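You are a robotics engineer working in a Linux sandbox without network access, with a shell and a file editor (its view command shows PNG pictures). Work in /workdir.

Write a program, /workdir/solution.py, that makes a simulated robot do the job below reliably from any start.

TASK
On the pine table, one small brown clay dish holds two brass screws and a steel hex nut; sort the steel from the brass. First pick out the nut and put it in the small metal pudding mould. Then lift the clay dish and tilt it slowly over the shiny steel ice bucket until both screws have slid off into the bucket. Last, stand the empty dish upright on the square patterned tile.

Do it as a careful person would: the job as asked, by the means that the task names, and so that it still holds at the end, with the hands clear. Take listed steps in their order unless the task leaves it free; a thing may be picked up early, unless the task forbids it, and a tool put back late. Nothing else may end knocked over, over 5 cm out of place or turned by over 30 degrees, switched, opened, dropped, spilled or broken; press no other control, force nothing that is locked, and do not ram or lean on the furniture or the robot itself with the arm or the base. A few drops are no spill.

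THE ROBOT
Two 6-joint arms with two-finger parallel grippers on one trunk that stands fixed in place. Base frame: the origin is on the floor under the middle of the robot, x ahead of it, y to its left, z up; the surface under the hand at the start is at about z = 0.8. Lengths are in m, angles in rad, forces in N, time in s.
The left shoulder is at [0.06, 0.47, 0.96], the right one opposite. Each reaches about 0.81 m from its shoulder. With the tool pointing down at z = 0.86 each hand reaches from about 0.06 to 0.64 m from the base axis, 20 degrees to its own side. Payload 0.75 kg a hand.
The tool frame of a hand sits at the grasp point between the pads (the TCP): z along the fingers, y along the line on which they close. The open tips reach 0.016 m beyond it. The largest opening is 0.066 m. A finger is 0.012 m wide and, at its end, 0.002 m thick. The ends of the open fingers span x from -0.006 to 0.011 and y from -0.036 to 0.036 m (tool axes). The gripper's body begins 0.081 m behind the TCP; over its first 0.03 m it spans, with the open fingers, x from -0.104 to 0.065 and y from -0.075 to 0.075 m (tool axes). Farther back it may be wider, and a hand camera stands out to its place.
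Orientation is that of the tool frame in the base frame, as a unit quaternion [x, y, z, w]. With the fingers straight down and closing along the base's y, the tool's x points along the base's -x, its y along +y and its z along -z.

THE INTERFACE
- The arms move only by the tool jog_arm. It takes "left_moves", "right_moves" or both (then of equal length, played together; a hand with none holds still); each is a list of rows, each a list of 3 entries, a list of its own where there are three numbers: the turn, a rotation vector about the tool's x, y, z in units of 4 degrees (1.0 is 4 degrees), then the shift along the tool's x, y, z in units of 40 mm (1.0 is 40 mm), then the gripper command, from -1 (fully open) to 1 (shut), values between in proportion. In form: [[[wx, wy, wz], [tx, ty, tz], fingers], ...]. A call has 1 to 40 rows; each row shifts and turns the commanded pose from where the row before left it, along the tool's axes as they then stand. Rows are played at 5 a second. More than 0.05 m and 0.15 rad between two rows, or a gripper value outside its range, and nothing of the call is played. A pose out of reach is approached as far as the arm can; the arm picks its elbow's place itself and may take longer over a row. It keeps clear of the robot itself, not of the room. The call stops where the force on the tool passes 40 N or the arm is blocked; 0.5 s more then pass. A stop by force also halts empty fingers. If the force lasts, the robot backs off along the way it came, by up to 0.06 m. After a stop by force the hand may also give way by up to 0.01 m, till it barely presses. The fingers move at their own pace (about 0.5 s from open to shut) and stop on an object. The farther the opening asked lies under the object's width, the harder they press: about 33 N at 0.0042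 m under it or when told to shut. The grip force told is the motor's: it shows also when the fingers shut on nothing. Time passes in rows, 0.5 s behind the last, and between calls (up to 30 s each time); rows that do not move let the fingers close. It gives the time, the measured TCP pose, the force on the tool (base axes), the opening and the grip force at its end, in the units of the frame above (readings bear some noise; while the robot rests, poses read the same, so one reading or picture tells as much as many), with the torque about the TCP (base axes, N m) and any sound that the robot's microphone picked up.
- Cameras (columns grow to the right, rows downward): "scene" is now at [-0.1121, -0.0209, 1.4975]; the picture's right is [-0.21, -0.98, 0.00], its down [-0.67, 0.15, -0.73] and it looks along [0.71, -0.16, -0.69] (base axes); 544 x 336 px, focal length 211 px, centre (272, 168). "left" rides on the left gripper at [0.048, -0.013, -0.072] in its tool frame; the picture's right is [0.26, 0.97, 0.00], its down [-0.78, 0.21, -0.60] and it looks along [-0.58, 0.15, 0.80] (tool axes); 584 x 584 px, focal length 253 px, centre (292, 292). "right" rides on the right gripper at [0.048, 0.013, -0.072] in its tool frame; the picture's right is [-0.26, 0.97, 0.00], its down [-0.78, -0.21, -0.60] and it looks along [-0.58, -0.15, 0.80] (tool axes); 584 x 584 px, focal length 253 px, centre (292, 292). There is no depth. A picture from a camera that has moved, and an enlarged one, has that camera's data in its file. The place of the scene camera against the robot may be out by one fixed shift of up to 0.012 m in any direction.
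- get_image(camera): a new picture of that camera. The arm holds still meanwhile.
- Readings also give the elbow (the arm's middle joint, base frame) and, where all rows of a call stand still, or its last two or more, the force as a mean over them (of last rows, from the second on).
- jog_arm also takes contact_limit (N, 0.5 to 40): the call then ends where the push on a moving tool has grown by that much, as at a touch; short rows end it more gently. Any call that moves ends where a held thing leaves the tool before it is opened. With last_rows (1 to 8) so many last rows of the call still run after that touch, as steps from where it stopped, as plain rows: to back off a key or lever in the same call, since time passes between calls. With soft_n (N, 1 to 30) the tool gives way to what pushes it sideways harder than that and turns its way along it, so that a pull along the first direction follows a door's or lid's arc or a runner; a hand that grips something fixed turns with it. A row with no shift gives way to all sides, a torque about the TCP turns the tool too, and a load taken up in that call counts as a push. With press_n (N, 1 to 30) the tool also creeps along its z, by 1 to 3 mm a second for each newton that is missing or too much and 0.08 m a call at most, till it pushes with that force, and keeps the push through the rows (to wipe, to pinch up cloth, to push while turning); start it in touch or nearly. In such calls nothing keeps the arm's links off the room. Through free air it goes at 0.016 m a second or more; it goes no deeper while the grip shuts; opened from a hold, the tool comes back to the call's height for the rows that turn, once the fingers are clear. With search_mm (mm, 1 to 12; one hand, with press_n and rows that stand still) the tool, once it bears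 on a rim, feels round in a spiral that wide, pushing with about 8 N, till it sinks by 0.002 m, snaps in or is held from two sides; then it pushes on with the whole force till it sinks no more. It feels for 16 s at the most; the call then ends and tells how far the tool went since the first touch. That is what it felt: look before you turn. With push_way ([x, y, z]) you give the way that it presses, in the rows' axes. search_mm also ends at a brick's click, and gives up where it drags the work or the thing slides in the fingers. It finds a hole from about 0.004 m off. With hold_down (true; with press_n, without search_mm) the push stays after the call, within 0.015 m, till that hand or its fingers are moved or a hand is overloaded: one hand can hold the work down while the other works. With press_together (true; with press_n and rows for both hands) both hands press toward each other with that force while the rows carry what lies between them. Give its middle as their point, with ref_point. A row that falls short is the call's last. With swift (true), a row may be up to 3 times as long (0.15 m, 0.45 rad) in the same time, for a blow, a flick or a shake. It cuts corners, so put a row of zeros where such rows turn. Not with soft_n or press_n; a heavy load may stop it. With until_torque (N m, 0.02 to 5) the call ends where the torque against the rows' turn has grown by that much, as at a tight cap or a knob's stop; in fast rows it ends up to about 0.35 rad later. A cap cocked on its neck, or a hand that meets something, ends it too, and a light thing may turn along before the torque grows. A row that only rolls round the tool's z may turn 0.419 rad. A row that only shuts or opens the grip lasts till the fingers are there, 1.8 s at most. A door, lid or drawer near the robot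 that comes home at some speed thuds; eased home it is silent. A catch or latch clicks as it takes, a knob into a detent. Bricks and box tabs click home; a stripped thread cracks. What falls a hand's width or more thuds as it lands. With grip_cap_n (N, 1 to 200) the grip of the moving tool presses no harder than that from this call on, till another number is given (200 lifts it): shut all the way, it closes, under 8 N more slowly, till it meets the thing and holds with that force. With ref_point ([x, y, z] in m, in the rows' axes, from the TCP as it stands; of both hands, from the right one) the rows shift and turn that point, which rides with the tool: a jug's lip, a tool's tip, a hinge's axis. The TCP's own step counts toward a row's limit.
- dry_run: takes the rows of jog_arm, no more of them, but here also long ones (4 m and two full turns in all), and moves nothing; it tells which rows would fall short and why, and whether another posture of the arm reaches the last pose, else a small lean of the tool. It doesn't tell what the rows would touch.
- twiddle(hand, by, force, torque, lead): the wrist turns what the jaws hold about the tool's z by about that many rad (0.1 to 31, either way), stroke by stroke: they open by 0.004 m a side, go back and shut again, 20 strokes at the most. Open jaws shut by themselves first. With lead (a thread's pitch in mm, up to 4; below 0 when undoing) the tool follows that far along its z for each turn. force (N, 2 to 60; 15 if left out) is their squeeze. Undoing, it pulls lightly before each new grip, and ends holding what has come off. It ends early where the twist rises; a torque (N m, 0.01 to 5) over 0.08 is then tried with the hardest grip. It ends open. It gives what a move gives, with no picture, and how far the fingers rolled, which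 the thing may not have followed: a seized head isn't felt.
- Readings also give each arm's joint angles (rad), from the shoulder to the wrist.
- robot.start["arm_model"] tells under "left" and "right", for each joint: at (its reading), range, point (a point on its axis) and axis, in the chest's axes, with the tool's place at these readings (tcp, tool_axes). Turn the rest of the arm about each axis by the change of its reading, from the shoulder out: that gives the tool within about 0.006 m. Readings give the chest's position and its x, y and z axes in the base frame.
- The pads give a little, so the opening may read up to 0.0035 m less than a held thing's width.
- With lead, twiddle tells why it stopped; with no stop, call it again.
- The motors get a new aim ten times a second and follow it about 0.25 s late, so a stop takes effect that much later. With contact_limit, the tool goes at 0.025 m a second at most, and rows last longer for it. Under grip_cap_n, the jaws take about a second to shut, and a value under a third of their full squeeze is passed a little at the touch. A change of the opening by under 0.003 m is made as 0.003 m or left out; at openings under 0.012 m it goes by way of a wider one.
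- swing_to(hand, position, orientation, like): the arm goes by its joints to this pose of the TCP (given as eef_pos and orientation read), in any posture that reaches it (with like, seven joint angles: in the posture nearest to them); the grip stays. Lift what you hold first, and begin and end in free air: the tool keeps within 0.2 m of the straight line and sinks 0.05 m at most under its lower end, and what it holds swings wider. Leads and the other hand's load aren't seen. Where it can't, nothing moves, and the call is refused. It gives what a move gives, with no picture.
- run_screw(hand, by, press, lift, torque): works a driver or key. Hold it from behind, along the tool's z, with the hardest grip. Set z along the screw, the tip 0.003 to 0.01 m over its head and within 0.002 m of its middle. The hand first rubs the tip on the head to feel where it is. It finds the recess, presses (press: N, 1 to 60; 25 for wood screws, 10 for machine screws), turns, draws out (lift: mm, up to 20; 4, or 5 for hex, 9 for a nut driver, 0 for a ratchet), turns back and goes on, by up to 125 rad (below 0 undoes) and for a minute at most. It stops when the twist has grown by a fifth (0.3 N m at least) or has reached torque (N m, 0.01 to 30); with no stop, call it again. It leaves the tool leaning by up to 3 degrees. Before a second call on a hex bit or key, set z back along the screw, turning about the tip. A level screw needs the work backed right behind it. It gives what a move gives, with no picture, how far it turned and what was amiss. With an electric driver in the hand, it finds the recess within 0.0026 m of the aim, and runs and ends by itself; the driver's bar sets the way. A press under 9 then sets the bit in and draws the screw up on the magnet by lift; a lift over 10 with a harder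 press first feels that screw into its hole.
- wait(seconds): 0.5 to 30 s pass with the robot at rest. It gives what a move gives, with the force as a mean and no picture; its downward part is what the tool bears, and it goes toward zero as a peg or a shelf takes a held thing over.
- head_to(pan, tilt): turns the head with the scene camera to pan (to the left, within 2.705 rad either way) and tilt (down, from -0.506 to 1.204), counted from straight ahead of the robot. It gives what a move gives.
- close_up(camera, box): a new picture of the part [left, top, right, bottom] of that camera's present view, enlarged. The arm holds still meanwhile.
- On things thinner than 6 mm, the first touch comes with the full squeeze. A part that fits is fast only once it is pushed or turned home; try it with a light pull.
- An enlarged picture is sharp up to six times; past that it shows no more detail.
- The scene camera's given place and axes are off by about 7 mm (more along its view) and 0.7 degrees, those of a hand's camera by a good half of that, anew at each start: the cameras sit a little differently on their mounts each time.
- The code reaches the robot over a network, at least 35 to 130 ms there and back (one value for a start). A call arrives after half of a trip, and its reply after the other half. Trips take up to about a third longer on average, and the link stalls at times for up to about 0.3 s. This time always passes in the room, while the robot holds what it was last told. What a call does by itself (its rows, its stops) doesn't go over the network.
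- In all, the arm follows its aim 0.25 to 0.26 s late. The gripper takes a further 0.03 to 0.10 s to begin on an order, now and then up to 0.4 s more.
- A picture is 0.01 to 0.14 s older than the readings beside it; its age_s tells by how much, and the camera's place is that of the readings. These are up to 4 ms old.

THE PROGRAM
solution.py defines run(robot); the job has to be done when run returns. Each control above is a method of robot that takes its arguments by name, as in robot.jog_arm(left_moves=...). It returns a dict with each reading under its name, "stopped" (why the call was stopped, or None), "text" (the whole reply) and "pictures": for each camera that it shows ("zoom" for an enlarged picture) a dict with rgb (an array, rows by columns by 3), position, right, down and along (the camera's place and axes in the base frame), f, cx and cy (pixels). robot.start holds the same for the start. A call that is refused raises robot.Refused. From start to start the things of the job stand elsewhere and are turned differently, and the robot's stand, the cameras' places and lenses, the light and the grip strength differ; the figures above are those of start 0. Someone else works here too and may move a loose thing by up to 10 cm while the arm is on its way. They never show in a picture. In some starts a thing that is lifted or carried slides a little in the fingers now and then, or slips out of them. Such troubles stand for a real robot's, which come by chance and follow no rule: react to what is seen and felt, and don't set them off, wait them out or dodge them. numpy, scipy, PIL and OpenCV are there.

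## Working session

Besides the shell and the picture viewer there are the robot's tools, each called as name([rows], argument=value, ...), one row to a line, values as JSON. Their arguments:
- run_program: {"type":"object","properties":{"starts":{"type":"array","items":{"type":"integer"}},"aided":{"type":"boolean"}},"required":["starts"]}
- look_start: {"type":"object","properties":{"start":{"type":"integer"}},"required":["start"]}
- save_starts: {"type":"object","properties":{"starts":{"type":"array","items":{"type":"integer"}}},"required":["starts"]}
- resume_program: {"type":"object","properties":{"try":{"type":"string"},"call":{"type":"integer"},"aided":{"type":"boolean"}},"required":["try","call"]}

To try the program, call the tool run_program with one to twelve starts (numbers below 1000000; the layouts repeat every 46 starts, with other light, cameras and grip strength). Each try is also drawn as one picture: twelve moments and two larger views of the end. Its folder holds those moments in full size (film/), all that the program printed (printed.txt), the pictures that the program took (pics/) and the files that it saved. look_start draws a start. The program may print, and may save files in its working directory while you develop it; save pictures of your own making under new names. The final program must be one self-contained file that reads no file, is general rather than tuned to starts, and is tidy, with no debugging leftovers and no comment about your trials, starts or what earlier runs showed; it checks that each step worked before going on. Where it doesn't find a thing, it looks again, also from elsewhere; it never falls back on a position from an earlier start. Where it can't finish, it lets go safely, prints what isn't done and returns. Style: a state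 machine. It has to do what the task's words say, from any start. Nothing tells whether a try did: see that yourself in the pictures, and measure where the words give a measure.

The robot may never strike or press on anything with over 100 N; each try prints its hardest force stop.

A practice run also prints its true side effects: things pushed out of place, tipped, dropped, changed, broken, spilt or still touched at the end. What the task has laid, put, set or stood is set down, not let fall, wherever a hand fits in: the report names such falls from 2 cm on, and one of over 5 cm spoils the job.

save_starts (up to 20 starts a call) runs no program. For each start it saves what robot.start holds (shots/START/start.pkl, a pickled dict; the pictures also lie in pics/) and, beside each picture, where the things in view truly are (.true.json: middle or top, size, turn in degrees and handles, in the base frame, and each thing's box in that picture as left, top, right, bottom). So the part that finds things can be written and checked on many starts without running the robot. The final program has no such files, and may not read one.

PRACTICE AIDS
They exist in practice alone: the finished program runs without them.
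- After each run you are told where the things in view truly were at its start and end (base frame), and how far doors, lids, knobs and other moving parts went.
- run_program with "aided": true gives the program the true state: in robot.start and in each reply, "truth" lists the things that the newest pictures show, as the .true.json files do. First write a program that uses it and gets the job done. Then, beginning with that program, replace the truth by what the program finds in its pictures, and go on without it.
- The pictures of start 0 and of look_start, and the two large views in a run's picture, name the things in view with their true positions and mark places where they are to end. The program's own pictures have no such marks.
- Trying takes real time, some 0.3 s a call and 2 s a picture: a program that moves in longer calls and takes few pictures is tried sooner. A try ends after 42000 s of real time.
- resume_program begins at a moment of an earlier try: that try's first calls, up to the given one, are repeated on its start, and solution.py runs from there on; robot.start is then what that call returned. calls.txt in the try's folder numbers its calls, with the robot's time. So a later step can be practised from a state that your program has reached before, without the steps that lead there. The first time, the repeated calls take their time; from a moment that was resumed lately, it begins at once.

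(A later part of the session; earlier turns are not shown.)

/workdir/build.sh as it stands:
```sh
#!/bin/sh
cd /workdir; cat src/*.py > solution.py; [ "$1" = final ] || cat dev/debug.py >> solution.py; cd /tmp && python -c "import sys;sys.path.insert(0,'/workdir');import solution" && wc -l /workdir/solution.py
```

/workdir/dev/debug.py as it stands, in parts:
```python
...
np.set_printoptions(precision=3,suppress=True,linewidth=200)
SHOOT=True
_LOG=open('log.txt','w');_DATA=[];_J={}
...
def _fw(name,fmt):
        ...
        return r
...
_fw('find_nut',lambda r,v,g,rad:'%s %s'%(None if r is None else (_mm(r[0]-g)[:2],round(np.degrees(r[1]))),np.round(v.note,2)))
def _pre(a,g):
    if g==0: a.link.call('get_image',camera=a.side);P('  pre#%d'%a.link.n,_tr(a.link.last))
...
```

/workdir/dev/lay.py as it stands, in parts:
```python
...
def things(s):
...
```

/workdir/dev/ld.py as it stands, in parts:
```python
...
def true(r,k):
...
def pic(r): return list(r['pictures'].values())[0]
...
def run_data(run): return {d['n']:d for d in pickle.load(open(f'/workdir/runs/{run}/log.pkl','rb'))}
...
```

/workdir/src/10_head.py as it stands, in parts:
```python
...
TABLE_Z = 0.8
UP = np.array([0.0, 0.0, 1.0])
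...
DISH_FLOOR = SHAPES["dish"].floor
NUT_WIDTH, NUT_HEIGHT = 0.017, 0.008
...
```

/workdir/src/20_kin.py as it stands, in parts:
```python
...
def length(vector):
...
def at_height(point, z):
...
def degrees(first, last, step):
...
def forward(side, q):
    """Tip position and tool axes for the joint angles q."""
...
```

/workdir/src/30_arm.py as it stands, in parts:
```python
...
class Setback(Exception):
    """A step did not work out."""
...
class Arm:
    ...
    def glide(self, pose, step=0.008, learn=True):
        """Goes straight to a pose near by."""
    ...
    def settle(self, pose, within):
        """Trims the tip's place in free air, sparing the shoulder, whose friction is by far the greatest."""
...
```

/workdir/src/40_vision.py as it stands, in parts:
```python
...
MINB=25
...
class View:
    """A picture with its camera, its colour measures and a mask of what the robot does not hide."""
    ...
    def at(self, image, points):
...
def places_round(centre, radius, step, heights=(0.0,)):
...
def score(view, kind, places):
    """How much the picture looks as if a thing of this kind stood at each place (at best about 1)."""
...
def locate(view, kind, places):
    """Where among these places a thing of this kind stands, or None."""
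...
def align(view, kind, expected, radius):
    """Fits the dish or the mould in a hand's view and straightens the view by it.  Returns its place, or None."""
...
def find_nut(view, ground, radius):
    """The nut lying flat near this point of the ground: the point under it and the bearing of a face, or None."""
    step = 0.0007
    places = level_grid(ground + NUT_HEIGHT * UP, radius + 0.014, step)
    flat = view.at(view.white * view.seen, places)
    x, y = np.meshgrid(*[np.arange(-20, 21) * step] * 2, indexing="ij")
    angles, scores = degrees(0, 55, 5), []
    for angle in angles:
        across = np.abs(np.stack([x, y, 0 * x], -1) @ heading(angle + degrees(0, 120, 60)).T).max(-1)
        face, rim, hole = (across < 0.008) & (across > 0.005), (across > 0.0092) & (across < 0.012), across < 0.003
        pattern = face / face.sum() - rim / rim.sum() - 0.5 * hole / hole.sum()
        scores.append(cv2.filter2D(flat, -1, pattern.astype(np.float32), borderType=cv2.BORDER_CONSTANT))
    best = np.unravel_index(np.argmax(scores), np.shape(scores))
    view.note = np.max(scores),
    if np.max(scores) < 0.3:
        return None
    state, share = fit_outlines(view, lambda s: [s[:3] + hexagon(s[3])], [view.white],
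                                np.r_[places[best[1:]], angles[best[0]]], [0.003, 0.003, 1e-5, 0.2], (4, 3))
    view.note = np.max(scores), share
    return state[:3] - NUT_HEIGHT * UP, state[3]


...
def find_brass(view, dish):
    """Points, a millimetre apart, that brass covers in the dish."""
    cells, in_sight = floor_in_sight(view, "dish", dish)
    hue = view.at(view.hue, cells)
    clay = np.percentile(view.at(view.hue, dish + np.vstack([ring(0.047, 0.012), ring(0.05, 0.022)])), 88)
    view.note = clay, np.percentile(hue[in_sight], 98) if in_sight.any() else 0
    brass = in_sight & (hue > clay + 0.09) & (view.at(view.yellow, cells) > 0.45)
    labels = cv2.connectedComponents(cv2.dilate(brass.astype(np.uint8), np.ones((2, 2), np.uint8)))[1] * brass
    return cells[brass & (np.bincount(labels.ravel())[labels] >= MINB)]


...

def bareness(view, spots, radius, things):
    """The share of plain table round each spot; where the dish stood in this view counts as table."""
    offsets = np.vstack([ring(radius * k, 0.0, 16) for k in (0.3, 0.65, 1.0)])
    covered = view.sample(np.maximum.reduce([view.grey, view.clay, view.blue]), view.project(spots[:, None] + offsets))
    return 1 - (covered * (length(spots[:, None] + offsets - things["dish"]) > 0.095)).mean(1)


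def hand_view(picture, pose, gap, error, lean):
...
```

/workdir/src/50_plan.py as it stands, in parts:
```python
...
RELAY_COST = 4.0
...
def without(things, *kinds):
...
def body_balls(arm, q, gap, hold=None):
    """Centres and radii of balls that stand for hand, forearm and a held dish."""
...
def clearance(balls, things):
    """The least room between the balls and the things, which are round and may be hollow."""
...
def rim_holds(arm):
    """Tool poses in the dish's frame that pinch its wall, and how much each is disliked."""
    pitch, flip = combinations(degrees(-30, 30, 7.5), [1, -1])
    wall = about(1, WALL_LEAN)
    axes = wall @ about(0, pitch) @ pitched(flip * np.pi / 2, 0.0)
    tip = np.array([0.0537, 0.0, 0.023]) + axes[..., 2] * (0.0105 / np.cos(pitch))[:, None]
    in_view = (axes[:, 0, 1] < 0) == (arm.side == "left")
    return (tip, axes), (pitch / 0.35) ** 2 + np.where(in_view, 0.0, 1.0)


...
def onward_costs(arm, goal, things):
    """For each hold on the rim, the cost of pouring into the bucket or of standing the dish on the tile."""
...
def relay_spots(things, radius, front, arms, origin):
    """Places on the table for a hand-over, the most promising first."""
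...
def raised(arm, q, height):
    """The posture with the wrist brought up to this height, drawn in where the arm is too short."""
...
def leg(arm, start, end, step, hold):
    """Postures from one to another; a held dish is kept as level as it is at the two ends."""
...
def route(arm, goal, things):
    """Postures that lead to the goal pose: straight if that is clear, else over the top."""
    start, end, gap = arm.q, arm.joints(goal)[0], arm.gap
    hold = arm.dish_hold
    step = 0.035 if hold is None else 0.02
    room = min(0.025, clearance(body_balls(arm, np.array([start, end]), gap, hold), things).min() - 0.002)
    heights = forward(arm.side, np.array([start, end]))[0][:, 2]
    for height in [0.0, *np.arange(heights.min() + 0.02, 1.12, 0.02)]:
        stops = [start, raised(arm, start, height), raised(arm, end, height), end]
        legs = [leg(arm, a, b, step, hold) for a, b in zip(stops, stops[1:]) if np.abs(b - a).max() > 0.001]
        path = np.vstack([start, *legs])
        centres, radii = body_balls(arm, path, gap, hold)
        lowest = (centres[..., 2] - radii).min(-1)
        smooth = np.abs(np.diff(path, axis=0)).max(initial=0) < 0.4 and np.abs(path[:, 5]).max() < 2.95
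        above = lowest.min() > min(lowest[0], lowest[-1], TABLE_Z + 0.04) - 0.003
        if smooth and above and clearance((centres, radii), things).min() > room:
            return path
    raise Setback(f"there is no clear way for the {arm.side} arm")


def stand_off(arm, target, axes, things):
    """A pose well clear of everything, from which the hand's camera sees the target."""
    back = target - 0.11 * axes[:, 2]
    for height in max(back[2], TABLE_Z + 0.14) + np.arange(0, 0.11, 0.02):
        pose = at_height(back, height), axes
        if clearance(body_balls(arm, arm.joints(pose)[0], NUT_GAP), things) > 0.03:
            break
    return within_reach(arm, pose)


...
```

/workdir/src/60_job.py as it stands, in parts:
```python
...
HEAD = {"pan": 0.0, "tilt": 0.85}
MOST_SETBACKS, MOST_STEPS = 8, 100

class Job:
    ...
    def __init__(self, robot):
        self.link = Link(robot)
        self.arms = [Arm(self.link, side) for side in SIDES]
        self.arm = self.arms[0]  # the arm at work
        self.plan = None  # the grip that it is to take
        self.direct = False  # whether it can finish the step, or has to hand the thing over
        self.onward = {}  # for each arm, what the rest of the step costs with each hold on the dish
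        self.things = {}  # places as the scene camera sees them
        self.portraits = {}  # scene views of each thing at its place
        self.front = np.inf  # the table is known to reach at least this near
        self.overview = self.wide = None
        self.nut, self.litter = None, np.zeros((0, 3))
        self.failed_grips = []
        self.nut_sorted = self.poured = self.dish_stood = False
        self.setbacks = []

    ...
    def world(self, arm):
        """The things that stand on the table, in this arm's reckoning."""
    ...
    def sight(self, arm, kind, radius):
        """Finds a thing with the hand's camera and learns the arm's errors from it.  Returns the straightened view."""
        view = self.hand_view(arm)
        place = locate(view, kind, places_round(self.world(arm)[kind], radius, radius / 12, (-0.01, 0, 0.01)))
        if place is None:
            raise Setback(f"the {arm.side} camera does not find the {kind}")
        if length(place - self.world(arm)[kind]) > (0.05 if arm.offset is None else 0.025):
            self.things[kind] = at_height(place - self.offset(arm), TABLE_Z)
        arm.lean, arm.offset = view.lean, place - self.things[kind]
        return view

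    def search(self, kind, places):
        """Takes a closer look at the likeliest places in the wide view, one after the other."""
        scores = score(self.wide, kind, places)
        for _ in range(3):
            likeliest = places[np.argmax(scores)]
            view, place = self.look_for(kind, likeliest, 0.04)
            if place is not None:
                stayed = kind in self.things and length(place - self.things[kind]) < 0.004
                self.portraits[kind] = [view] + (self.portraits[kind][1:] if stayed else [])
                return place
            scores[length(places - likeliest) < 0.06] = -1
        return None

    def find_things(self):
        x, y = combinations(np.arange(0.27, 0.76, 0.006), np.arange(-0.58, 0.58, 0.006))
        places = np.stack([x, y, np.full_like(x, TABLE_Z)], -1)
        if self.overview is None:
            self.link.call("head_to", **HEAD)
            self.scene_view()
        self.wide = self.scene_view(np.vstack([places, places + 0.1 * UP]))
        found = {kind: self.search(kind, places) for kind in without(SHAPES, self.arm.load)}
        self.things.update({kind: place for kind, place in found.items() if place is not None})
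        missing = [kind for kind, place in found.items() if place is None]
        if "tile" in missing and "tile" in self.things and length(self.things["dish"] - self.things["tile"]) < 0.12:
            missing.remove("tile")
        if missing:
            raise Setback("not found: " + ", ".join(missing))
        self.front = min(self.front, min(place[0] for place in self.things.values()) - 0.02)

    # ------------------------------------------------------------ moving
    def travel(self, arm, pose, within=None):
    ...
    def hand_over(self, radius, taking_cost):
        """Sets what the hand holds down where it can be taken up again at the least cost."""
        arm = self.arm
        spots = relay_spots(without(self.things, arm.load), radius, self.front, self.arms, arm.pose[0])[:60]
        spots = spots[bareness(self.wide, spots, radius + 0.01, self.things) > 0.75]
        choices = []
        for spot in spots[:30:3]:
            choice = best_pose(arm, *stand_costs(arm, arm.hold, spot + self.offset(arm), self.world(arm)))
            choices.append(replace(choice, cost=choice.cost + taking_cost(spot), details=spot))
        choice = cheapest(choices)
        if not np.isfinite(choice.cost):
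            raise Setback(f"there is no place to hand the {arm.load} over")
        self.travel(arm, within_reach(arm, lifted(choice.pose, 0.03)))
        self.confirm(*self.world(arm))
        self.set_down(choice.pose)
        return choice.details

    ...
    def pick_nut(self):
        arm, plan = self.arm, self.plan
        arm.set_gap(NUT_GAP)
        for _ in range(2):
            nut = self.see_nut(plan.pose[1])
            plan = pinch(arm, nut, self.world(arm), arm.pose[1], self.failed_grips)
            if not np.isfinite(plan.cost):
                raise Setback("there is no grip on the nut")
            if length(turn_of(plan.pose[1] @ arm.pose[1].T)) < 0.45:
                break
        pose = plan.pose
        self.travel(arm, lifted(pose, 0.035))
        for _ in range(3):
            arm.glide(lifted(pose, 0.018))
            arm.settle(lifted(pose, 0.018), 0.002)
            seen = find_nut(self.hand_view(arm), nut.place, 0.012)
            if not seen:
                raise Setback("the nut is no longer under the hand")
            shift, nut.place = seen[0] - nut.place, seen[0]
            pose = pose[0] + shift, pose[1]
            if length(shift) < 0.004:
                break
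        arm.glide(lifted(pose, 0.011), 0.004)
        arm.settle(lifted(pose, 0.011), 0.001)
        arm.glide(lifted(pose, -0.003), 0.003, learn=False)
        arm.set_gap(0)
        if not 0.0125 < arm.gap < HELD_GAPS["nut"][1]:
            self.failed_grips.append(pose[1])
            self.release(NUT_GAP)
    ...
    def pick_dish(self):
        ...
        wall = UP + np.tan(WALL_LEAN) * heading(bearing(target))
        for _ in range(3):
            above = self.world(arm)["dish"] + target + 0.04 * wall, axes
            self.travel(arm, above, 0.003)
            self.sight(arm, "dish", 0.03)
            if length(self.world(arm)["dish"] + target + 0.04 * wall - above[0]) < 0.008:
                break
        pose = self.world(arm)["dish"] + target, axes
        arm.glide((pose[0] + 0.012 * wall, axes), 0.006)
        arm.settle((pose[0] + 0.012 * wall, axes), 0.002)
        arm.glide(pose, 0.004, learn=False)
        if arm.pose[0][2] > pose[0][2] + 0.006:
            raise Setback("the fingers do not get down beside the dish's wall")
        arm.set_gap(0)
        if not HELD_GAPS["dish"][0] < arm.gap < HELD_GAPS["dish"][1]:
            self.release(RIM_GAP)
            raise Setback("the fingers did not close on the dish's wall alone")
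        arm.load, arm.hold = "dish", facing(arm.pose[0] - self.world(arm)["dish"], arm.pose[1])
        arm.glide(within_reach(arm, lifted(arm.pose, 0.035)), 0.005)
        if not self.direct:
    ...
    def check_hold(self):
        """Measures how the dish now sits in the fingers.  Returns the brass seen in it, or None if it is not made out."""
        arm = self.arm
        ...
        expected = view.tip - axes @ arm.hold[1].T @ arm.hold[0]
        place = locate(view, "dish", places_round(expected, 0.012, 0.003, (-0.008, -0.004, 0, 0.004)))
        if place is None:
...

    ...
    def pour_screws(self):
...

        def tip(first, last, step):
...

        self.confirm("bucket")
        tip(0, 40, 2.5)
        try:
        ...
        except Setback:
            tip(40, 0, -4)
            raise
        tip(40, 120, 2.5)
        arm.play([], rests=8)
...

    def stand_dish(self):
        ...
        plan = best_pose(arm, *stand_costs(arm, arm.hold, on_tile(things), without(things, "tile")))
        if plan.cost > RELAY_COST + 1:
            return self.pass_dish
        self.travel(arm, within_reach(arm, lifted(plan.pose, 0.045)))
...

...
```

```bash
cd /workdir && python - <<'E'
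def edit(f,*pairs):
    s=open(f).read()
    for a,b in pairs:
        assert s.count(a)==1,(f,a,s.count(a))
        s=s.replace(a,b)
    open(f,'w').write(s)
open('dev/ed.py','w').write('''def edit(f,*pairs):
    f='/workdir/'+f;s=open(f).read()
    for a,b in pairs:
        if isinstance(a,tuple):
            i=s.index(a[0]);j=s.index(a[1],i) if a[1] else len(s);s=s[:i]+b+s[j:]
        else:
            assert s.count(a)==1,(f,a,s.count(a))
            s=s.replace(a,b)
    open(f,'w').write(s)
''')
exec(open('dev/ed.py').read())
edit('src/40_vision.py',("MINB=25\n",""),(">= MINB)]",">= 20)]"),
('''the point under it and the bearing of a face, or None."""''','''the point under it and a bearing to grip it in, or None."""'''),
("    return state[:3] - NUT_HEIGHT * UP, state[3]\n","    return state[:3] - NUT_HEIGHT * UP, state[3] + np.pi / 6\n"),
("def bareness(",'''def table_front(view, beyond):
    """How near the table's top reaches, going towards the robot from this distance."""
    x, y = np.meshgrid(np.arange(beyond, 0.1, -0.004), np.arange(-0.3, 0.3, 0.01), indexing="ij")
    light = view.at(view.light, np.stack([x, y, np.full_like(x, TABLE_Z)], -1))
    dark = np.median(light, 1) < np.median(light[:5]) - 0.2
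    return x[np.argmax(np.convolve(np.r_[dark, [True] * 3], np.ones(3), "valid") == 3) - 1, 0]


def bareness('''))
edit('src/50_plan.py',("(0.0105 / np.cos(pitch))","(0.013 / np.cos(pitch))"),
(("    room = min(0.025, clearance(","def stand_off("),'''    least = clearance(body_balls(arm, np.array([start, end]), gap, hold), things).min() - 0.002
    heights = forward(arm.side, np.array([start, end]))[0][:, 2]
    ways = []
    for height in [0.0, *np.arange(heights.min() + 0.02, 1.12, 0.02)]:
        stops = [start, raised(arm, start, height), raised(arm, end, height), end]
        legs = [leg(arm, a, b, step, hold) for a, b in zip(stops, stops[1:]) if np.abs(b - a).max() > 0.001]
        path = np.vstack([start, *legs])
        centres, radii = body_balls(arm, path, gap, hold)
        lowest = (centres[..., 2] - radii).min(-1)
        smooth = np.abs(np.diff(path, axis=0)).max(initial=0) < 0.4 and np.abs(path[:, 5]).max() < 2.95
        if smooth and lowest.min() > min(lowest[0], lowest[-1], TABLE_Z + 0.04) - 0.003:
            ways.append((clearance((centres, radii), things).min(), path))
            if ways[-1][0] > min(least, 0.025):
                return path
    room, path = max(ways, key=lambda way: round(way[0] / 0.003), default=(-1.0, None))
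    if room < min(least, 0.004):
        raise Setback(f"there is no clear way for the {arm.side} arm")
    return path


'''))
edit('src/60_job.py',
("locate(view, kind, places_round(self.world(arm)[kind], radius, radius / 12, (-0.01, 0, 0.01)))","align(view, kind, self.world(arm)[kind], radius)"),
('''locate(view, "dish", places_round(expected, 0.012, 0.003, (-0.008, -0.004, 0, 0.004)))''','''align(view, "dish", expected, 0.012)'''),
("        self.front = min(self.front, min(place[0] for place in self.things.values()) - 0.02)\n",""),
("        self.front = np.inf  # the table is known to reach at least this near\n",""),
("        spots = relay_spots(without(self.things, arm.load), radius, self.front, self.arms, arm.pose[0])[:60]\n",
 "        front = table_front(self.wide, min(place[0] for place in self.things.values())) + 0.025\n        spots = relay_spots(without(self.things, arm.load), radius, front, self.arms, arm.pose[0])[:60]\n"),
('''            seen = find_nut(self.hand_view(arm), nut.place, 0.012)
''','''            if nut.inside:
                view = self.sight(arm, "dish", 0.012)
                seen = find_nut(view, at_height(nut.place, self.world(arm)["dish"][2] + DISH_FLOOR), 0.012)
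            else:
                seen = find_nut(self.hand_view(arm), nut.place, 0.012)
'''),
("            if length(shift) < 0.004:","            if length(shift) < 0.005:"),
('''        for _ in range(3):
            above = self.world(arm)["dish"] + target + 0.04 * wall, axes
            self.travel(arm, above, 0.003)
            self.sight(arm, "dish", 0.03)
            if length(self.world(arm)["dish"] + target + 0.04 * wall - above[0]) < 0.008:
''','''        for _ in range(3):
            above = self.world(arm)["dish"] + target + 0.042 * wall, axes
            self.travel(arm, above, 0.003)
            self.sight(arm, "dish", 0.03)
            if length(self.world(arm)["dish"] + target + 0.042 * wall - above[0]) < 0.008:
'''),
('''        arm.glide((pose[0] + 0.012 * wall, axes), 0.006)
        arm.settle((pose[0] + 0.012 * wall, axes), 0.002)
        arm.glide(pose, 0.004, learn=False)
''','''        arm.glide((pose[0] + 0.014 * wall, axes), 0.006)
        arm.settle((pose[0] + 0.014 * wall, axes), 0.002)
        self.sight(arm, "dish", 0.012)
        pose = self.world(arm)["dish"] + target, axes
        arm.glide(pose, 0.004, learn=False)
        if arm.pose[0][2] > pose[0][2] + 0.002:
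            arm.settle(pose, 0.002)
'''),
('''        if not np.isfinite(plan.cost):
            return self.pass_dish
        self.travel(arm, plan.pose, 0.005)
''','''        if not np.isfinite(plan.cost) or arm.hold[0][2] > SHALLOW_HOLD:
            return self.pass_dish
        self.travel(arm, plan.pose, 0.005)
'''),
("tip(0, 40, 2.5)","tip(0, 55, 2.5)"),("tip(40, 0, -4)","tip(55, 0, -5)"),("tip(40, 120, 2.5)","tip(55, 120, 2.5)"),
('''        if plan.cost > RELAY_COST + 1:
''','''        others = [onward_costs(each, "tile", self.world(each)).min() for each in self.arms]
        if plan.cost >= min(others) + RELAY_COST + 1:
'''),
("MOST_SETBACKS, MOST_STEPS = 8, 100","SHALLOW_HOLD = 0.025  # finger ends higher than this on the dish's wall call for a new grip\nMOST_SETBACKS, MOST_STEPS = 8, 50"))
edit('dev/debug.py',("def _pre(","_fw('table_front',lambda r,*a:'%.3f'%r)\n_fw('pour',lambda r,a,*x:'cost %.1f lip/way %s'%(r.cost,np.degrees(r.details[:2]).round()) if a.load else None)\ndef _pre("),("SHOOT=True","SHOOT=False"))
E
./build.sh; cat > t23.py <<'E'
exec(open('dev/ld.py').read())
import glob
for run in sorted(glob.glob('runs/01[234]_start*')):
    D=run_data(run[5:]);d=D[7];v=View(pic(d['r']));m=true(d['r'],'mould');pl=places_round(m,0.04,0.004);p=pl[np.argmax(score(v,'mould',pl))]
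    print(run[5:],'%.3f'%(table_front(v,p[0])-(p-m)[0]),'mould x %.3f dish x %.3f'%(m[0],true(d['r'],'dish')[0]))
E
python t23.py
```

```text
1494 /workdir/solution.py
012_start4 0.303 mould x 0.351 dish x 0.520
012_start8 0.309 mould x 0.369 dish x 0.520
013_start4 0.303 mould x 0.351 dish x 0.520
013_start8 0.309 mould x 0.369 dish x 0.520
014_start1 0.306 mould x 0.370 dish x 0.576
014_start13 0.353 mould x 0.449 dish x 0.570Traceback (most recent call last):
  File "/workdir/t23.py", line 4, in <module>
    D=run_data(run[5:]);d=D[7];v=View(pic(d['r']));m=true(d['r'],'mould');pl=places_round(m,0.04,0.004);p=pl[np.argmax(score(v,'mould',pl))]
                          ~^^^
KeyError: 7
```

run_program(starts=[8,1,7,3,13,0,27,30], aided=true)

```text
start 8: the program ran to its end; ended at 175 s after 142 calls; force stops 0; side effects: none; picture: runs/015_start8/film.png
truly, at the start (base frame, m): hex nut middle [0.531, 0.023, 0.81], turned 93.0 degrees; flan mould middle [0.369, 0.179, 0.824], turned -41.0 degrees; small clay dish middle [0.52, 0.023, 0.817], turned 90.0 degrees; ice bucket middle [0.56, 0.193, 0.859], turned 90.0 degrees; brass screw middle [0.519, 0.003, 0.81], turned 96.0 degrees; tile coaster middle [0.404, -0.169, 0.804], turned 78.0 degrees
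truly, at the end (base frame, m): flan mould middle [0.367, 0.178, 0.824], turned -43.0 degrees; small clay dish middle [0.404, -0.169, 0.825], turned -23.0 degrees; ice bucket middle [0.56, 0.193, 0.859], turned 90.0 degrees; tile coaster middle [0.404, -0.169, 0.804], turned 78.0 degrees
['the bucket is not where it was']

start 1: the program ran to its end; ended at 174 s after 147 calls; force stops 0; side effects: none; picture: runs/015_start1/film.png
truly, at the start (base frame, m): flan mould middle [0.37, 0.162, 0.824], turned 179.0 degrees; small clay dish middle [0.576, 0.01, 0.817], turned 90.0 degrees; ice bucket middle [0.604, 0.222, 0.859], turned -2.0 degrees; tile coaster middle [0.517, -0.137, 0.804], turned 55.0 degrees
truly, at the end (base frame, m): flan mould middle [0.366, 0.163, 0.824], turned -178.0 degrees; small clay dish middle [0.523, -0.137, 0.825], turned 101.0 degrees; ice bucket middle [0.604, 0.222, 0.859], turned -2.0 degrees; tile coaster middle [0.517, -0.137, 0.804], turned 55.0 degrees
truly, parts that move: olive pitter lever turns from 0 (shut) to 80 (open) degrees: -0 at the start, -0 to -0 on the way, -0 at the end
['the bucket is not where it was']

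start 7: the program ran to its end; ended at 230 s after 225 calls; force stops 0; side effects: none; picture: runs/015_start7/film.png
truly, at the start (base frame, m): hex nut middle [0.531, -0.036, 0.81], turned 93.0 degrees; flan mould middle [0.342, 0.244, 0.824], turned -40.0 degrees; small clay dish middle [0.52, -0.037, 0.817], turned 90.0 degrees; ice bucket middle [0.56, 0.133, 0.859], turned 90.0 degrees; brass screw middle [0.512, -0.014, 0.81], turned 89.0 degrees; brass screw middle [0.519, -0.057, 0.81], turned 96.0 degrees; tile coaster middle [0.486, -0.309, 0.804], turned 108.0 degrees
truly, at the end (base frame, m): flan mould middle [0.339, 0.241, 0.824], turned -38.0 degrees; small clay dish middle [0.495, -0.328, 0.825], turned -3.0 degrees; ice bucket middle [0.56, 0.133, 0.859], turned 90.0 degrees; tile coaster middle [0.486, -0.309, 0.804], turned 108.0 degrees
Not done: True True False ['the dish slipped from the fingers', 'the dish or the tile is out of reach', 'the dish or the tile is out of reach', 'the dish or the tile is out of reach', 'the dish or the tile is out of reach', 'the dish or the tile is out of reach', 'the dish or the tile is out of reach', 'the dish or the tile is out of reach']
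['the dish slipped from the fingers', 'the dish or the tile is out of reach', 'the dish or the tile is out of reach', 'the dish or the tile is out of reach', 'the dish or the tile is out of reach', 'the dish or the tile is out of reach', 'the dish or the tile is out of reach', 'the dish or the tile is out of reach']

start 3: the program ran to its end; ended at 173 s after 137 calls; force stops 0; side effects: none; picture: runs/015_start3/film.png
truly, at the start (base frame, m): hex nut middle [0.47, 0.06, 0.81], turned 93.0 degrees; flan mould middle [0.352, 0.351, 0.824], turned -121.0 degrees; small clay dish middle [0.459, 0.06, 0.817], turned 90.0 degrees; ice bucket middle [0.499, 0.23, 0.859], turned 90.0 degrees; brass screw middle [0.451, 0.083, 0.81], turned 89.0 degrees; tile coaster middle [0.418, -0.206, 0.804], turned -166.0 degrees
truly, at the end (base frame, m): flan mould middle [0.351, 0.354, 0.824], turned -124.0 degrees; small clay dish middle [0.423, -0.21, 0.825], turned -21.0 degrees; ice bucket middle [0.499, 0.23, 0.859], turned 90.0 degrees; tile coaster middle [0.418, -0.206, 0.804], turned -166.0 degrees
['the bucket is not where it was']

start 13: the program ran to its end; ended at 521 s after 438 calls; force stops 0; side effects: none; picture: runs/015_start13/film.png
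truly, at the start (base frame, m): hex nut middle [0.581, -0.017, 0.81], turned 93.0 degrees; flan mould middle [0.449, 0.003, 0.824], turned -93.0 degrees; small clay dish middle [0.57, -0.017, 0.817], turned 90.0 degrees; ice bucket middle [0.61, 0.153, 0.859], turned 90.0 degrees; brass screw middle [0.562, 0.006, 0.81], turned 89.0 degrees; brass screw middle [0.569, -0.037, 0.81], turned 96.0 degrees; tile coaster middle [0.459, -0.197, 0.804], turned 172.0 degrees
truly, at the end (base frame, m): hex nut middle [0.449, 0.004, 0.808], turned 112.0 degrees; flan mould middle [0.446, 0.0, 0.824], turned -96.0 degrees; small clay dish middle [0.561, -0.021, 0.817], turned 79.0 degrees; ice bucket middle [0.61, 0.153, 0.859], turned 90.0 degrees; brass screw middle [0.543, -0.004, 0.81], turned 35.0 degrees; brass screw middle [0.555, -0.036, 0.81], turned 81.0 degrees; tile coaster middle [0.459, -0.197, 0.804], turned 172.0 degrees
Not done: True False False []

start 0: the program ran to its end; ended at 219 s after 237 calls; force stops 0; side effects: none; picture: runs/015_start0/film.png
truly, at the start (base frame, m): hex nut middle [0.531, -0.122, 0.81], turned 93.0 degrees; flan mould middle [0.381, -0.036, 0.824], turned 66.0 degrees; small clay dish middle [0.52, -0.122, 0.817], turned 90.0 degrees; ice bucket middle [0.56, 0.048, 0.859], turned 90.0 degrees; brass screw middle [0.512, -0.099, 0.81], turned 89.0 degrees; brass screw middle [0.519, -0.142, 0.81], turned 96.0 degrees; tile coaster middle [0.537, -0.261, 0.804], turned 41.0 degrees
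truly, at the end (base frame, m): hex nut middle [0.381, -0.037, 0.808], turned 135.0 degrees; flan mould middle [0.381, -0.039, 0.824], turned 64.0 degrees; small clay dish middle [0.529, -0.264, 0.825], turned 22.0 degrees; ice bucket middle [0.56, 0.048, 0.859], turned 90.0 degrees; tile coaster middle [0.537, -0.261, 0.804], turned 41.0 degrees
Not done: True True False ['the dish or the tile is out of reach', 'the dish or the tile is out of reach', 'the dish or the tile is out of reach', 'the dish or the tile is out of reach', 'the dish or the tile is out of reach', 'the dish or the tile is out of reach', 'the dish or the tile is out of reach', 'the dish or the tile is out of reach']
['the dish or the tile is out of reach', 'the dish or the tile is out of reach', 'the dish or the tile is out of reach', 'the dish or the tile is out of reach', 'the dish or the tile is out of reach', 'the dish or the tile is out of reach', 'the dish or the tile is out of reach', 'the dish or the tile is out of reach']

start 27: the program ran to its end; ended at 366 s after 339 calls; force stops 0; side effects: none; picture: runs/015_start27/film.png
truly, at the start (base frame, m): hex nut middle [0.581, -0.126, 0.81], turned 93.0 degrees; flan mould middle [0.488, 0.119, 0.824], turned -56.0 degrees; small clay dish middle [0.57, -0.126, 0.817], turned 90.0 degrees; ice bucket middle [0.61, 0.044, 0.859], turned 90.0 degrees; brass screw middle [0.569, -0.146, 0.81], turned 96.0 degrees; tile coaster middle [0.435, -0.285, 0.804], turned 69.0 degrees
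truly, at the end (base frame, m): flan mould middle [0.485, 0.117, 0.824], turned -60.0 degrees; small clay dish middle [0.438, -0.079, 0.817], turned 41.0 degrees; ice bucket middle [0.61, 0.044, 0.859], turned 90.0 degrees; brass screw middle [0.451, -0.075, 0.81], turned 3.0 degrees; brass screw middle [0.417, -0.095, 0.81], turned 45.0 degrees; tile coaster middle [0.435, -0.285, 0.804], turned 69.0 degrees
Not done: True False False ['the dish is not where it was', 'the bucket is not where it was', 'the bucket is not where it was']
['the dish is not where it was', 'the bucket is not where it was', 'the bucket is not where it was']

start 30: the program ran to its end; ended at 196 s after 171 calls; force stops 0; side effects: none; picture: runs/015_start30/film.png
truly, at the start (base frame, m): hex nut middle [0.581, -0.06, 0.81], turned 93.0 degrees; flan mould middle [0.39, 0.063, 0.824], turned 178.0 degrees; small clay dish middle [0.57, -0.06, 0.817], turned 90.0 degrees; ice bucket middle [0.61, 0.11, 0.859], turned 90.0 degrees; brass screw middle [0.569, -0.08, 0.81], turned 96.0 degrees; tile coaster middle [0.55, -0.215, 0.804], turned 56.0 degrees
truly, at the end (base frame, m): flan mould middle [0.39, 0.062, 0.824], turned 178.0 degrees; small clay dish middle [0.549, -0.217, 0.825], turned 33.0 degrees; ice bucket middle [0.61, 0.11, 0.859], turned 90.0 degrees; tile coaster middle [0.55, -0.215, 0.804], turned 56.0 degrees
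```

```bash
cd /workdir && ls && wc -l src/*.py dev/*.py && cat src/10_head.py src/20_kin.py src/30_arm.py
```

```text
build.sh
dev
lg.sh
log.txt
mont.py
pics
runs
sh.py
shots
solution.py
src
start0
t1.py
t10.py
t11.py
t12.py
t13.py
t14.py
t15.py
t16.py
t17.py
t18.py
t19.py
t2.py
t20.py
t21.py
t22.py
t23.py
t3.py
t4.py
t5.py
t6.py
t7.py
t8.py
t9.py
tab.py
tab2.py
v
   46 src/10_head.py
  119 src/20_kin.py
  151 src/30_arm.py
  339 src/40_vision.py
  298 src/50_plan.py
  464 src/60_job.py
   44 dev/base.py
    4 dev/data.py
   77 dev/debug.py
   25 dev/e1.py
   21 dev/e2.py
   28 dev/e3.py
   22 dev/e4.py
   12 dev/e5.py
   46 dev/e6.py
   49 dev/e7.py
    9 dev/ed.py
   25 dev/kin.py
   10 dev/lay.py
   36 dev/ld.py
   99 dev/vis0.py
 1924 total
"""Sort the steel from the brass.

The nut goes from the clay dish into the pudding mould, the screws are poured into the ice bucket,
and the dish is stood on the tile.  The scene camera finds the things, a planner picks arm and
posture, the hand cameras steer the last centimetres, and a state machine checks every step.
"""
from dataclasses import dataclass, replace

import cv2
import numpy as np
from scipy.ndimage import gaussian_filter1d
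from scipy.spatial import cKDTree
from scipy.spatial.transform import Rotation

TABLE_Z = 0.8
UP = np.array([0.0, 0.0, 1.0])
SIDES = ("left", "right")


@dataclass(frozen=True)
class Shape:
    """A thing taken as round: its greatest radius, its height, its inner radii at foot and top, its floor."""
    reach: float
    height: float
    hollow: tuple = None
    floor: float = 0.0


SHAPES = {
    "dish": Shape(0.06, 0.033, (0.044, 0.053), 0.006),
    "mould": Shape(0.039, 0.049, (0.025, 0.036), 0.004),
    "bucket": Shape(0.078, 0.118),
    "tile": Shape(0.064, 0.008),
}
DISH_FLOOR = SHAPES["dish"].floor
NUT_WIDTH, NUT_HEIGHT = 0.017, 0.008
HELD_GAPS = {"nut": (0.006, 0.021), "dish": (0.0015, 0.0095)}  # openings that tell of a sound grip


@dataclass
class Part:
    """A small loose part: the point of the ground under it, the bearing of a face, and what lies about."""
    place: np.ndarray
    face: float
    inside: str = None
    litter: np.ndarray = ()

# ---------------------------------------------------------------- geometry and kinematics

SHOULDER = {"left": np.array([0.06, 0.47, 0.96]), "right": np.array([0.06, -0.47, 0.96])}
UPPER_ARM, UPPER_BEND, FOREARM = np.hypot(0.3, 0.0595), np.arctan2(0.0595, 0.3), 0.3
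WRIST_TO_TCP = np.array([0.0, 0.0, 0.1998])
TCP_TO_TIP = np.array([0.003, 0.0, 0.016])  # a hand's "tip" is the point midway between its finger ends
WRIST_TO_TIP = WRIST_TO_TCP + TCP_TO_TIP
FULL_GAP = 0.066


def turn(vector):
    """Rotation matrices for rotation vectors (any leading shape)."""
    vector = np.asarray(vector, float)
    return Rotation.from_rotvec(vector.reshape(-1, 3)).as_matrix().reshape(vector.shape[:-1] + (3, 3))


def turn_of(matrix):
    return Rotation.from_matrix(matrix).as_rotvec()


def swing(first, second):
    """The shortest rotations that take the first unit vectors into the second."""
    axis = np.cross(first, second)
    sine = np.maximum(length(axis), 1e-12)
    return turn(axis * (np.arctan2(sine, (first * second).sum(-1)) / sine)[..., None])


def about(axis, angle):
    """Rotation matrices about coordinate axis 0, 1 or 2."""
    angle = np.asarray(angle, float)
    matrix = np.zeros(angle.shape + (3, 3))
    i, j = (axis + 1) % 3, (axis + 2) % 3
    matrix[..., axis, axis] = 1
    matrix[..., i, i] = matrix[..., j, j] = np.cos(angle)
    matrix[..., j, i] = np.sin(angle)
    matrix[..., i, j] = -matrix[..., j, i]
    return matrix


def apply(matrix, vector):
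    return (matrix @ np.asarray(vector, float)[..., None])[..., 0]


def inverse(matrix):
    return np.swapaxes(matrix, -1, -2)


def length(vector):
    return np.linalg.norm(vector, axis=-1)


def level(vector):
    """The length of a vector's level part."""
    return length(vector[..., :2])


def heading(angle):
    angle = np.asarray(angle, float)
    return np.stack([np.cos(angle), np.sin(angle), np.zeros_like(angle)], -1)


def bearing(vector):
    return np.arctan2(vector[..., 1], vector[..., 0])


def at_height(point, z):
    return np.array([point[0], point[1], z])


def ring(radius, z, count=48):
    return radius * heading(np.arange(count) * 2 * np.pi / count) + z * UP


def combinations(*axes):
    """All combinations of the given values, one flat array per axis."""
    return [grid.ravel() for grid in np.meshgrid(*axes, indexing="ij")]


def degrees(first, last, step):
    return np.radians(np.arange(first, last + step / 2, step))


def elbow_of(side, q):
    return SHOULDER[side] + apply(about(2, q[..., 0]) @ about(1, q[..., 1]), [0.0595, 0.0, 0.3])


def forward(side, q):
    """Tip position and tool axes for the joint angles q."""
    forearm = about(2, q[..., 0]) @ about(1, q[..., 1] + q[..., 2])
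    axes = forearm @ about(2, q[..., 3]) @ about(1, q[..., 4]) @ about(2, q[..., 5])
    return elbow_of(side, q) + FOREARM * forearm[..., 2] + apply(axes, WRIST_TO_TIP), axes


def joints_for(side, tip, axes):
    """Joint angles (elbow up, wrist unflipped) and the distance from the shoulder to the wrist."""
    wrist = tip - apply(axes, WRIST_TO_TIP) - SHOULDER[side]
    stretch = length(wrist)
    cosine = np.clip((stretch ** 2 - UPPER_ARM ** 2 - FOREARM ** 2) / (2 * UPPER_ARM * FOREARM), -1, 1)
    bend = np.arccos(cosine)
    lean = np.arctan2(length(wrist[..., :2]), wrist[..., 2])
    lean = lean - np.arctan2(FOREARM * np.sin(bend), UPPER_ARM + FOREARM * cosine)
    waist = bearing(wrist)
    rest = inverse(about(2, waist) @ about(1, lean + bend)) @ axes
    q = [waist, lean - UPPER_BEND, bend + UPPER_BEND, np.arctan2(rest[..., 1, 2], rest[..., 0, 2]),
         np.arccos(np.clip(rest[..., 2, 2], -1, 1)), np.arctan2(rest[..., 2, 1], -rest[..., 2, 0])]
    return np.stack(q, -1), stretch


def blend(start, end, step, angle):
    """Poses on the straight way from one pose to another, the first left out."""
    rotation = turn_of(end[1] @ start[1].T)
    count = int(max(1, np.ceil(length(end[0] - start[0]) / step), np.ceil(length(rotation) / angle)))
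    return [(start[0] + (end[0] - start[0]) * t, turn(rotation * t) @ start[1])
            for t in np.arange(1, count + 1) / count]


def lifted(pose, height):
    return pose[0] + height * UP, pose[1]


# ---------------------------------------------------------------- moving an arm

class Setback(Exception):
    """A step did not work out."""


class Link:
    """The robot's controls, with the newest readings kept at hand."""

    def __init__(self, robot):
        self.robot, self.reading = robot, robot.start

    def call(self, control, **arguments):
        try:
            reply = getattr(self.robot, control)(**arguments)
        except self.robot.Refused as refusal:
            raise Setback(f"{control} was refused: {refusal}") from refusal
        if "left_eef_pos" in reply:
            self.reading = reply
        return reply


class Arm:
    """One arm, with what has been learned about its errors.

    Friction holds the joints back, so every aim is led by a learned amount.  The hand truly leans
    otherwise than it reads (lean), and it finds things a little off the scene camera's places (offset).
    """

    def __init__(self, link, side):
        self.link, self.side = link, side
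        self.lean, self.offset, self.camera_error = np.eye(3), None, None
        self.load, self.hold = None, None
        self.grip, self.aim = -1.0, self.read_pose
        self.way, self.learned = np.zeros(6), {1: np.zeros(6), -1: np.zeros(6)}

    @property
    def q(self):
        mirror = -1 if self.side == "left" else 1
        angles = np.array(self.link.reading[self.side + "_joint angles"])
        return angles[[0, 1, 3, 4, 5, 6]] * [mirror, 1, 1, mirror, 1, mirror]

    @property
    def read_pose(self):
        axes = Rotation.from_quat(self.link.reading[self.side + "_orientation"]).as_matrix()
        return np.array(self.link.reading[self.side + "_eef_pos"]) + axes @ TCP_TO_TIP, axes

    @property
    def pose(self):
        tip, axes = self.read_pose
        return tip, self.lean.T @ axes

    @property
    def gap(self):
        return self.link.reading[self.side + "_finger_gap"]

    @property
    def dish_hold(self):
        return self.hold if self.load == "dish" else None

    def joints(self, pose):
        return joints_for(self.side, pose[0], self.lean @ pose[1])

    def pose_at(self, q):
        tip, axes = forward(self.side, q)
        return tip, self.lean.T @ axes

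    def lead(self, q):
        rising = np.array([0.002, 0.006, 0.004, 0.003, 0.004, 0.002]) + self.learned[1]
        falling = self.learned[-1] - [0.003, 0.017 + 0.026 * max(q[1], 0), 0.008, 0.003, 0.004, 0.002]
        return np.where(self.way > 0, rising, np.where(self.way < 0, falling, 0.0))

    def rows_to(self, pose):
        """The rows of jog_arm that take the aim to this pose."""
        rows = []
        for tip, axes in blend(self.aim, pose, 0.045, 0.14):
            shift = self.aim[1].T @ (tip - self.aim[0] - (axes - self.aim[1]) @ TCP_TO_TIP)
            rows.append([(turn_of(self.aim[1].T @ axes) / np.radians(4)).tolist(), (shift / 0.04).tolist(), self.grip])
            self.aim = tip, axes
        return rows

    def play(self, rows, rests=1):
        """Plays the rows and rests a moment; False where the robot stopped them."""
        rows = rows + [[[0.0] * 3, [0.0] * 3, self.grip]] * rests
        for first in range(0, len(rows), 40):
            stopped = self.link.call("jog_arm", **{self.side + "_moves": rows[first:first + 40]})["stopped"]
            if stopped:
                self.aim, self.way = self.read_pose, np.zeros(6)
            if self.load and self.gap < HELD_GAPS[self.load][0]:
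                raise Setback(f"the {self.load} slipped from the fingers")
            if stopped:
                return False
        return True

    def drive(self, goals, learn=True):
        """Takes the joints through these angles, one row each."""
        expected, driven, rows = self.q, np.zeros(6, bool), []
        held = joints_for(self.side, *self.aim)[0]
        for goal in goals:
            step = goal - expected
            moving = (np.abs(step) > 0.002) | (step * self.way > 0.0003)
            self.way = np.where(moving, np.sign(step), self.way)
            expected = np.where(moving, goal, expected)
            driven |= moving
            rows += self.rows_to(forward(self.side, np.where(driven, expected + self.lead(expected), held)))
        if not self.play(rows):
            return False
        if learn:
            miss = np.clip(expected - self.q, -0.012, 0.012) * driven
            for way in (1, -1):
                self.learned[way] = np.clip(self.learned[way] + miss * np.where(self.way == way, 0.7, 0.3), -0.02, 0.02)
        return True

    def follow(self, path, learn=True):
        """Drives along a path.  Friction alone can trip the force stop, so a stop is tried again."""
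        for _ in range(4):
            if self.drive(path, learn):
                return
            path = path[np.argmin(length(path - self.q)):]
            path = np.vstack([self.q + (path[0] - self.q) * np.array([[0.33], [0.67]]), path])
        raise Setback(f"the {self.side} arm is blocked")

    def glide(self, pose, step=0.008, learn=True):
        """Goes straight to a pose near by."""
        self.follow(np.array([self.joints(stage)[0] for stage in blend(self.pose, pose, step, 0.06)]), learn)

    def settle(self, pose, within):
        """Trims the tip's place in free air, sparing the shoulder, whose friction is by far the greatest."""
        for _ in range(4):
            miss = pose[0] - self.pose[0]
            if length(miss * [1, 1, 0.5]) < within:
                return
            q = self.q
            tip, axes = self.pose_at(q)
            tips, turned = self.pose_at(q + 1e-4 * np.eye(6))
            slopes = np.vstack([(tips - tip).T, 0.03 * turn_of(turned @ axes.T).T]) / 1e-4
            wanted = np.r_[miss, 0.03 * turn_of(pose[1] @ axes.T)]
            if length(miss) < 0.006:
                slopes[:, 1] = 0
            self.drive([q + np.linalg.solve(slopes.T @ slopes + 1e-4 * np.eye(6), slopes.T @ wanted)])

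    def ease(self):
        """Stops pressing: the aim comes back to where the hand is."""
        self.way = np.zeros(6)
        self.play(self.rows_to(forward(self.side, self.q - [0, 0.004, 0, 0, 0, 0])))

    def set_gap(self, gap):
        self.grip = float(np.clip(1 - 2 * gap / FULL_GAP, -1, 1))
        self.play([], rests=4)
```

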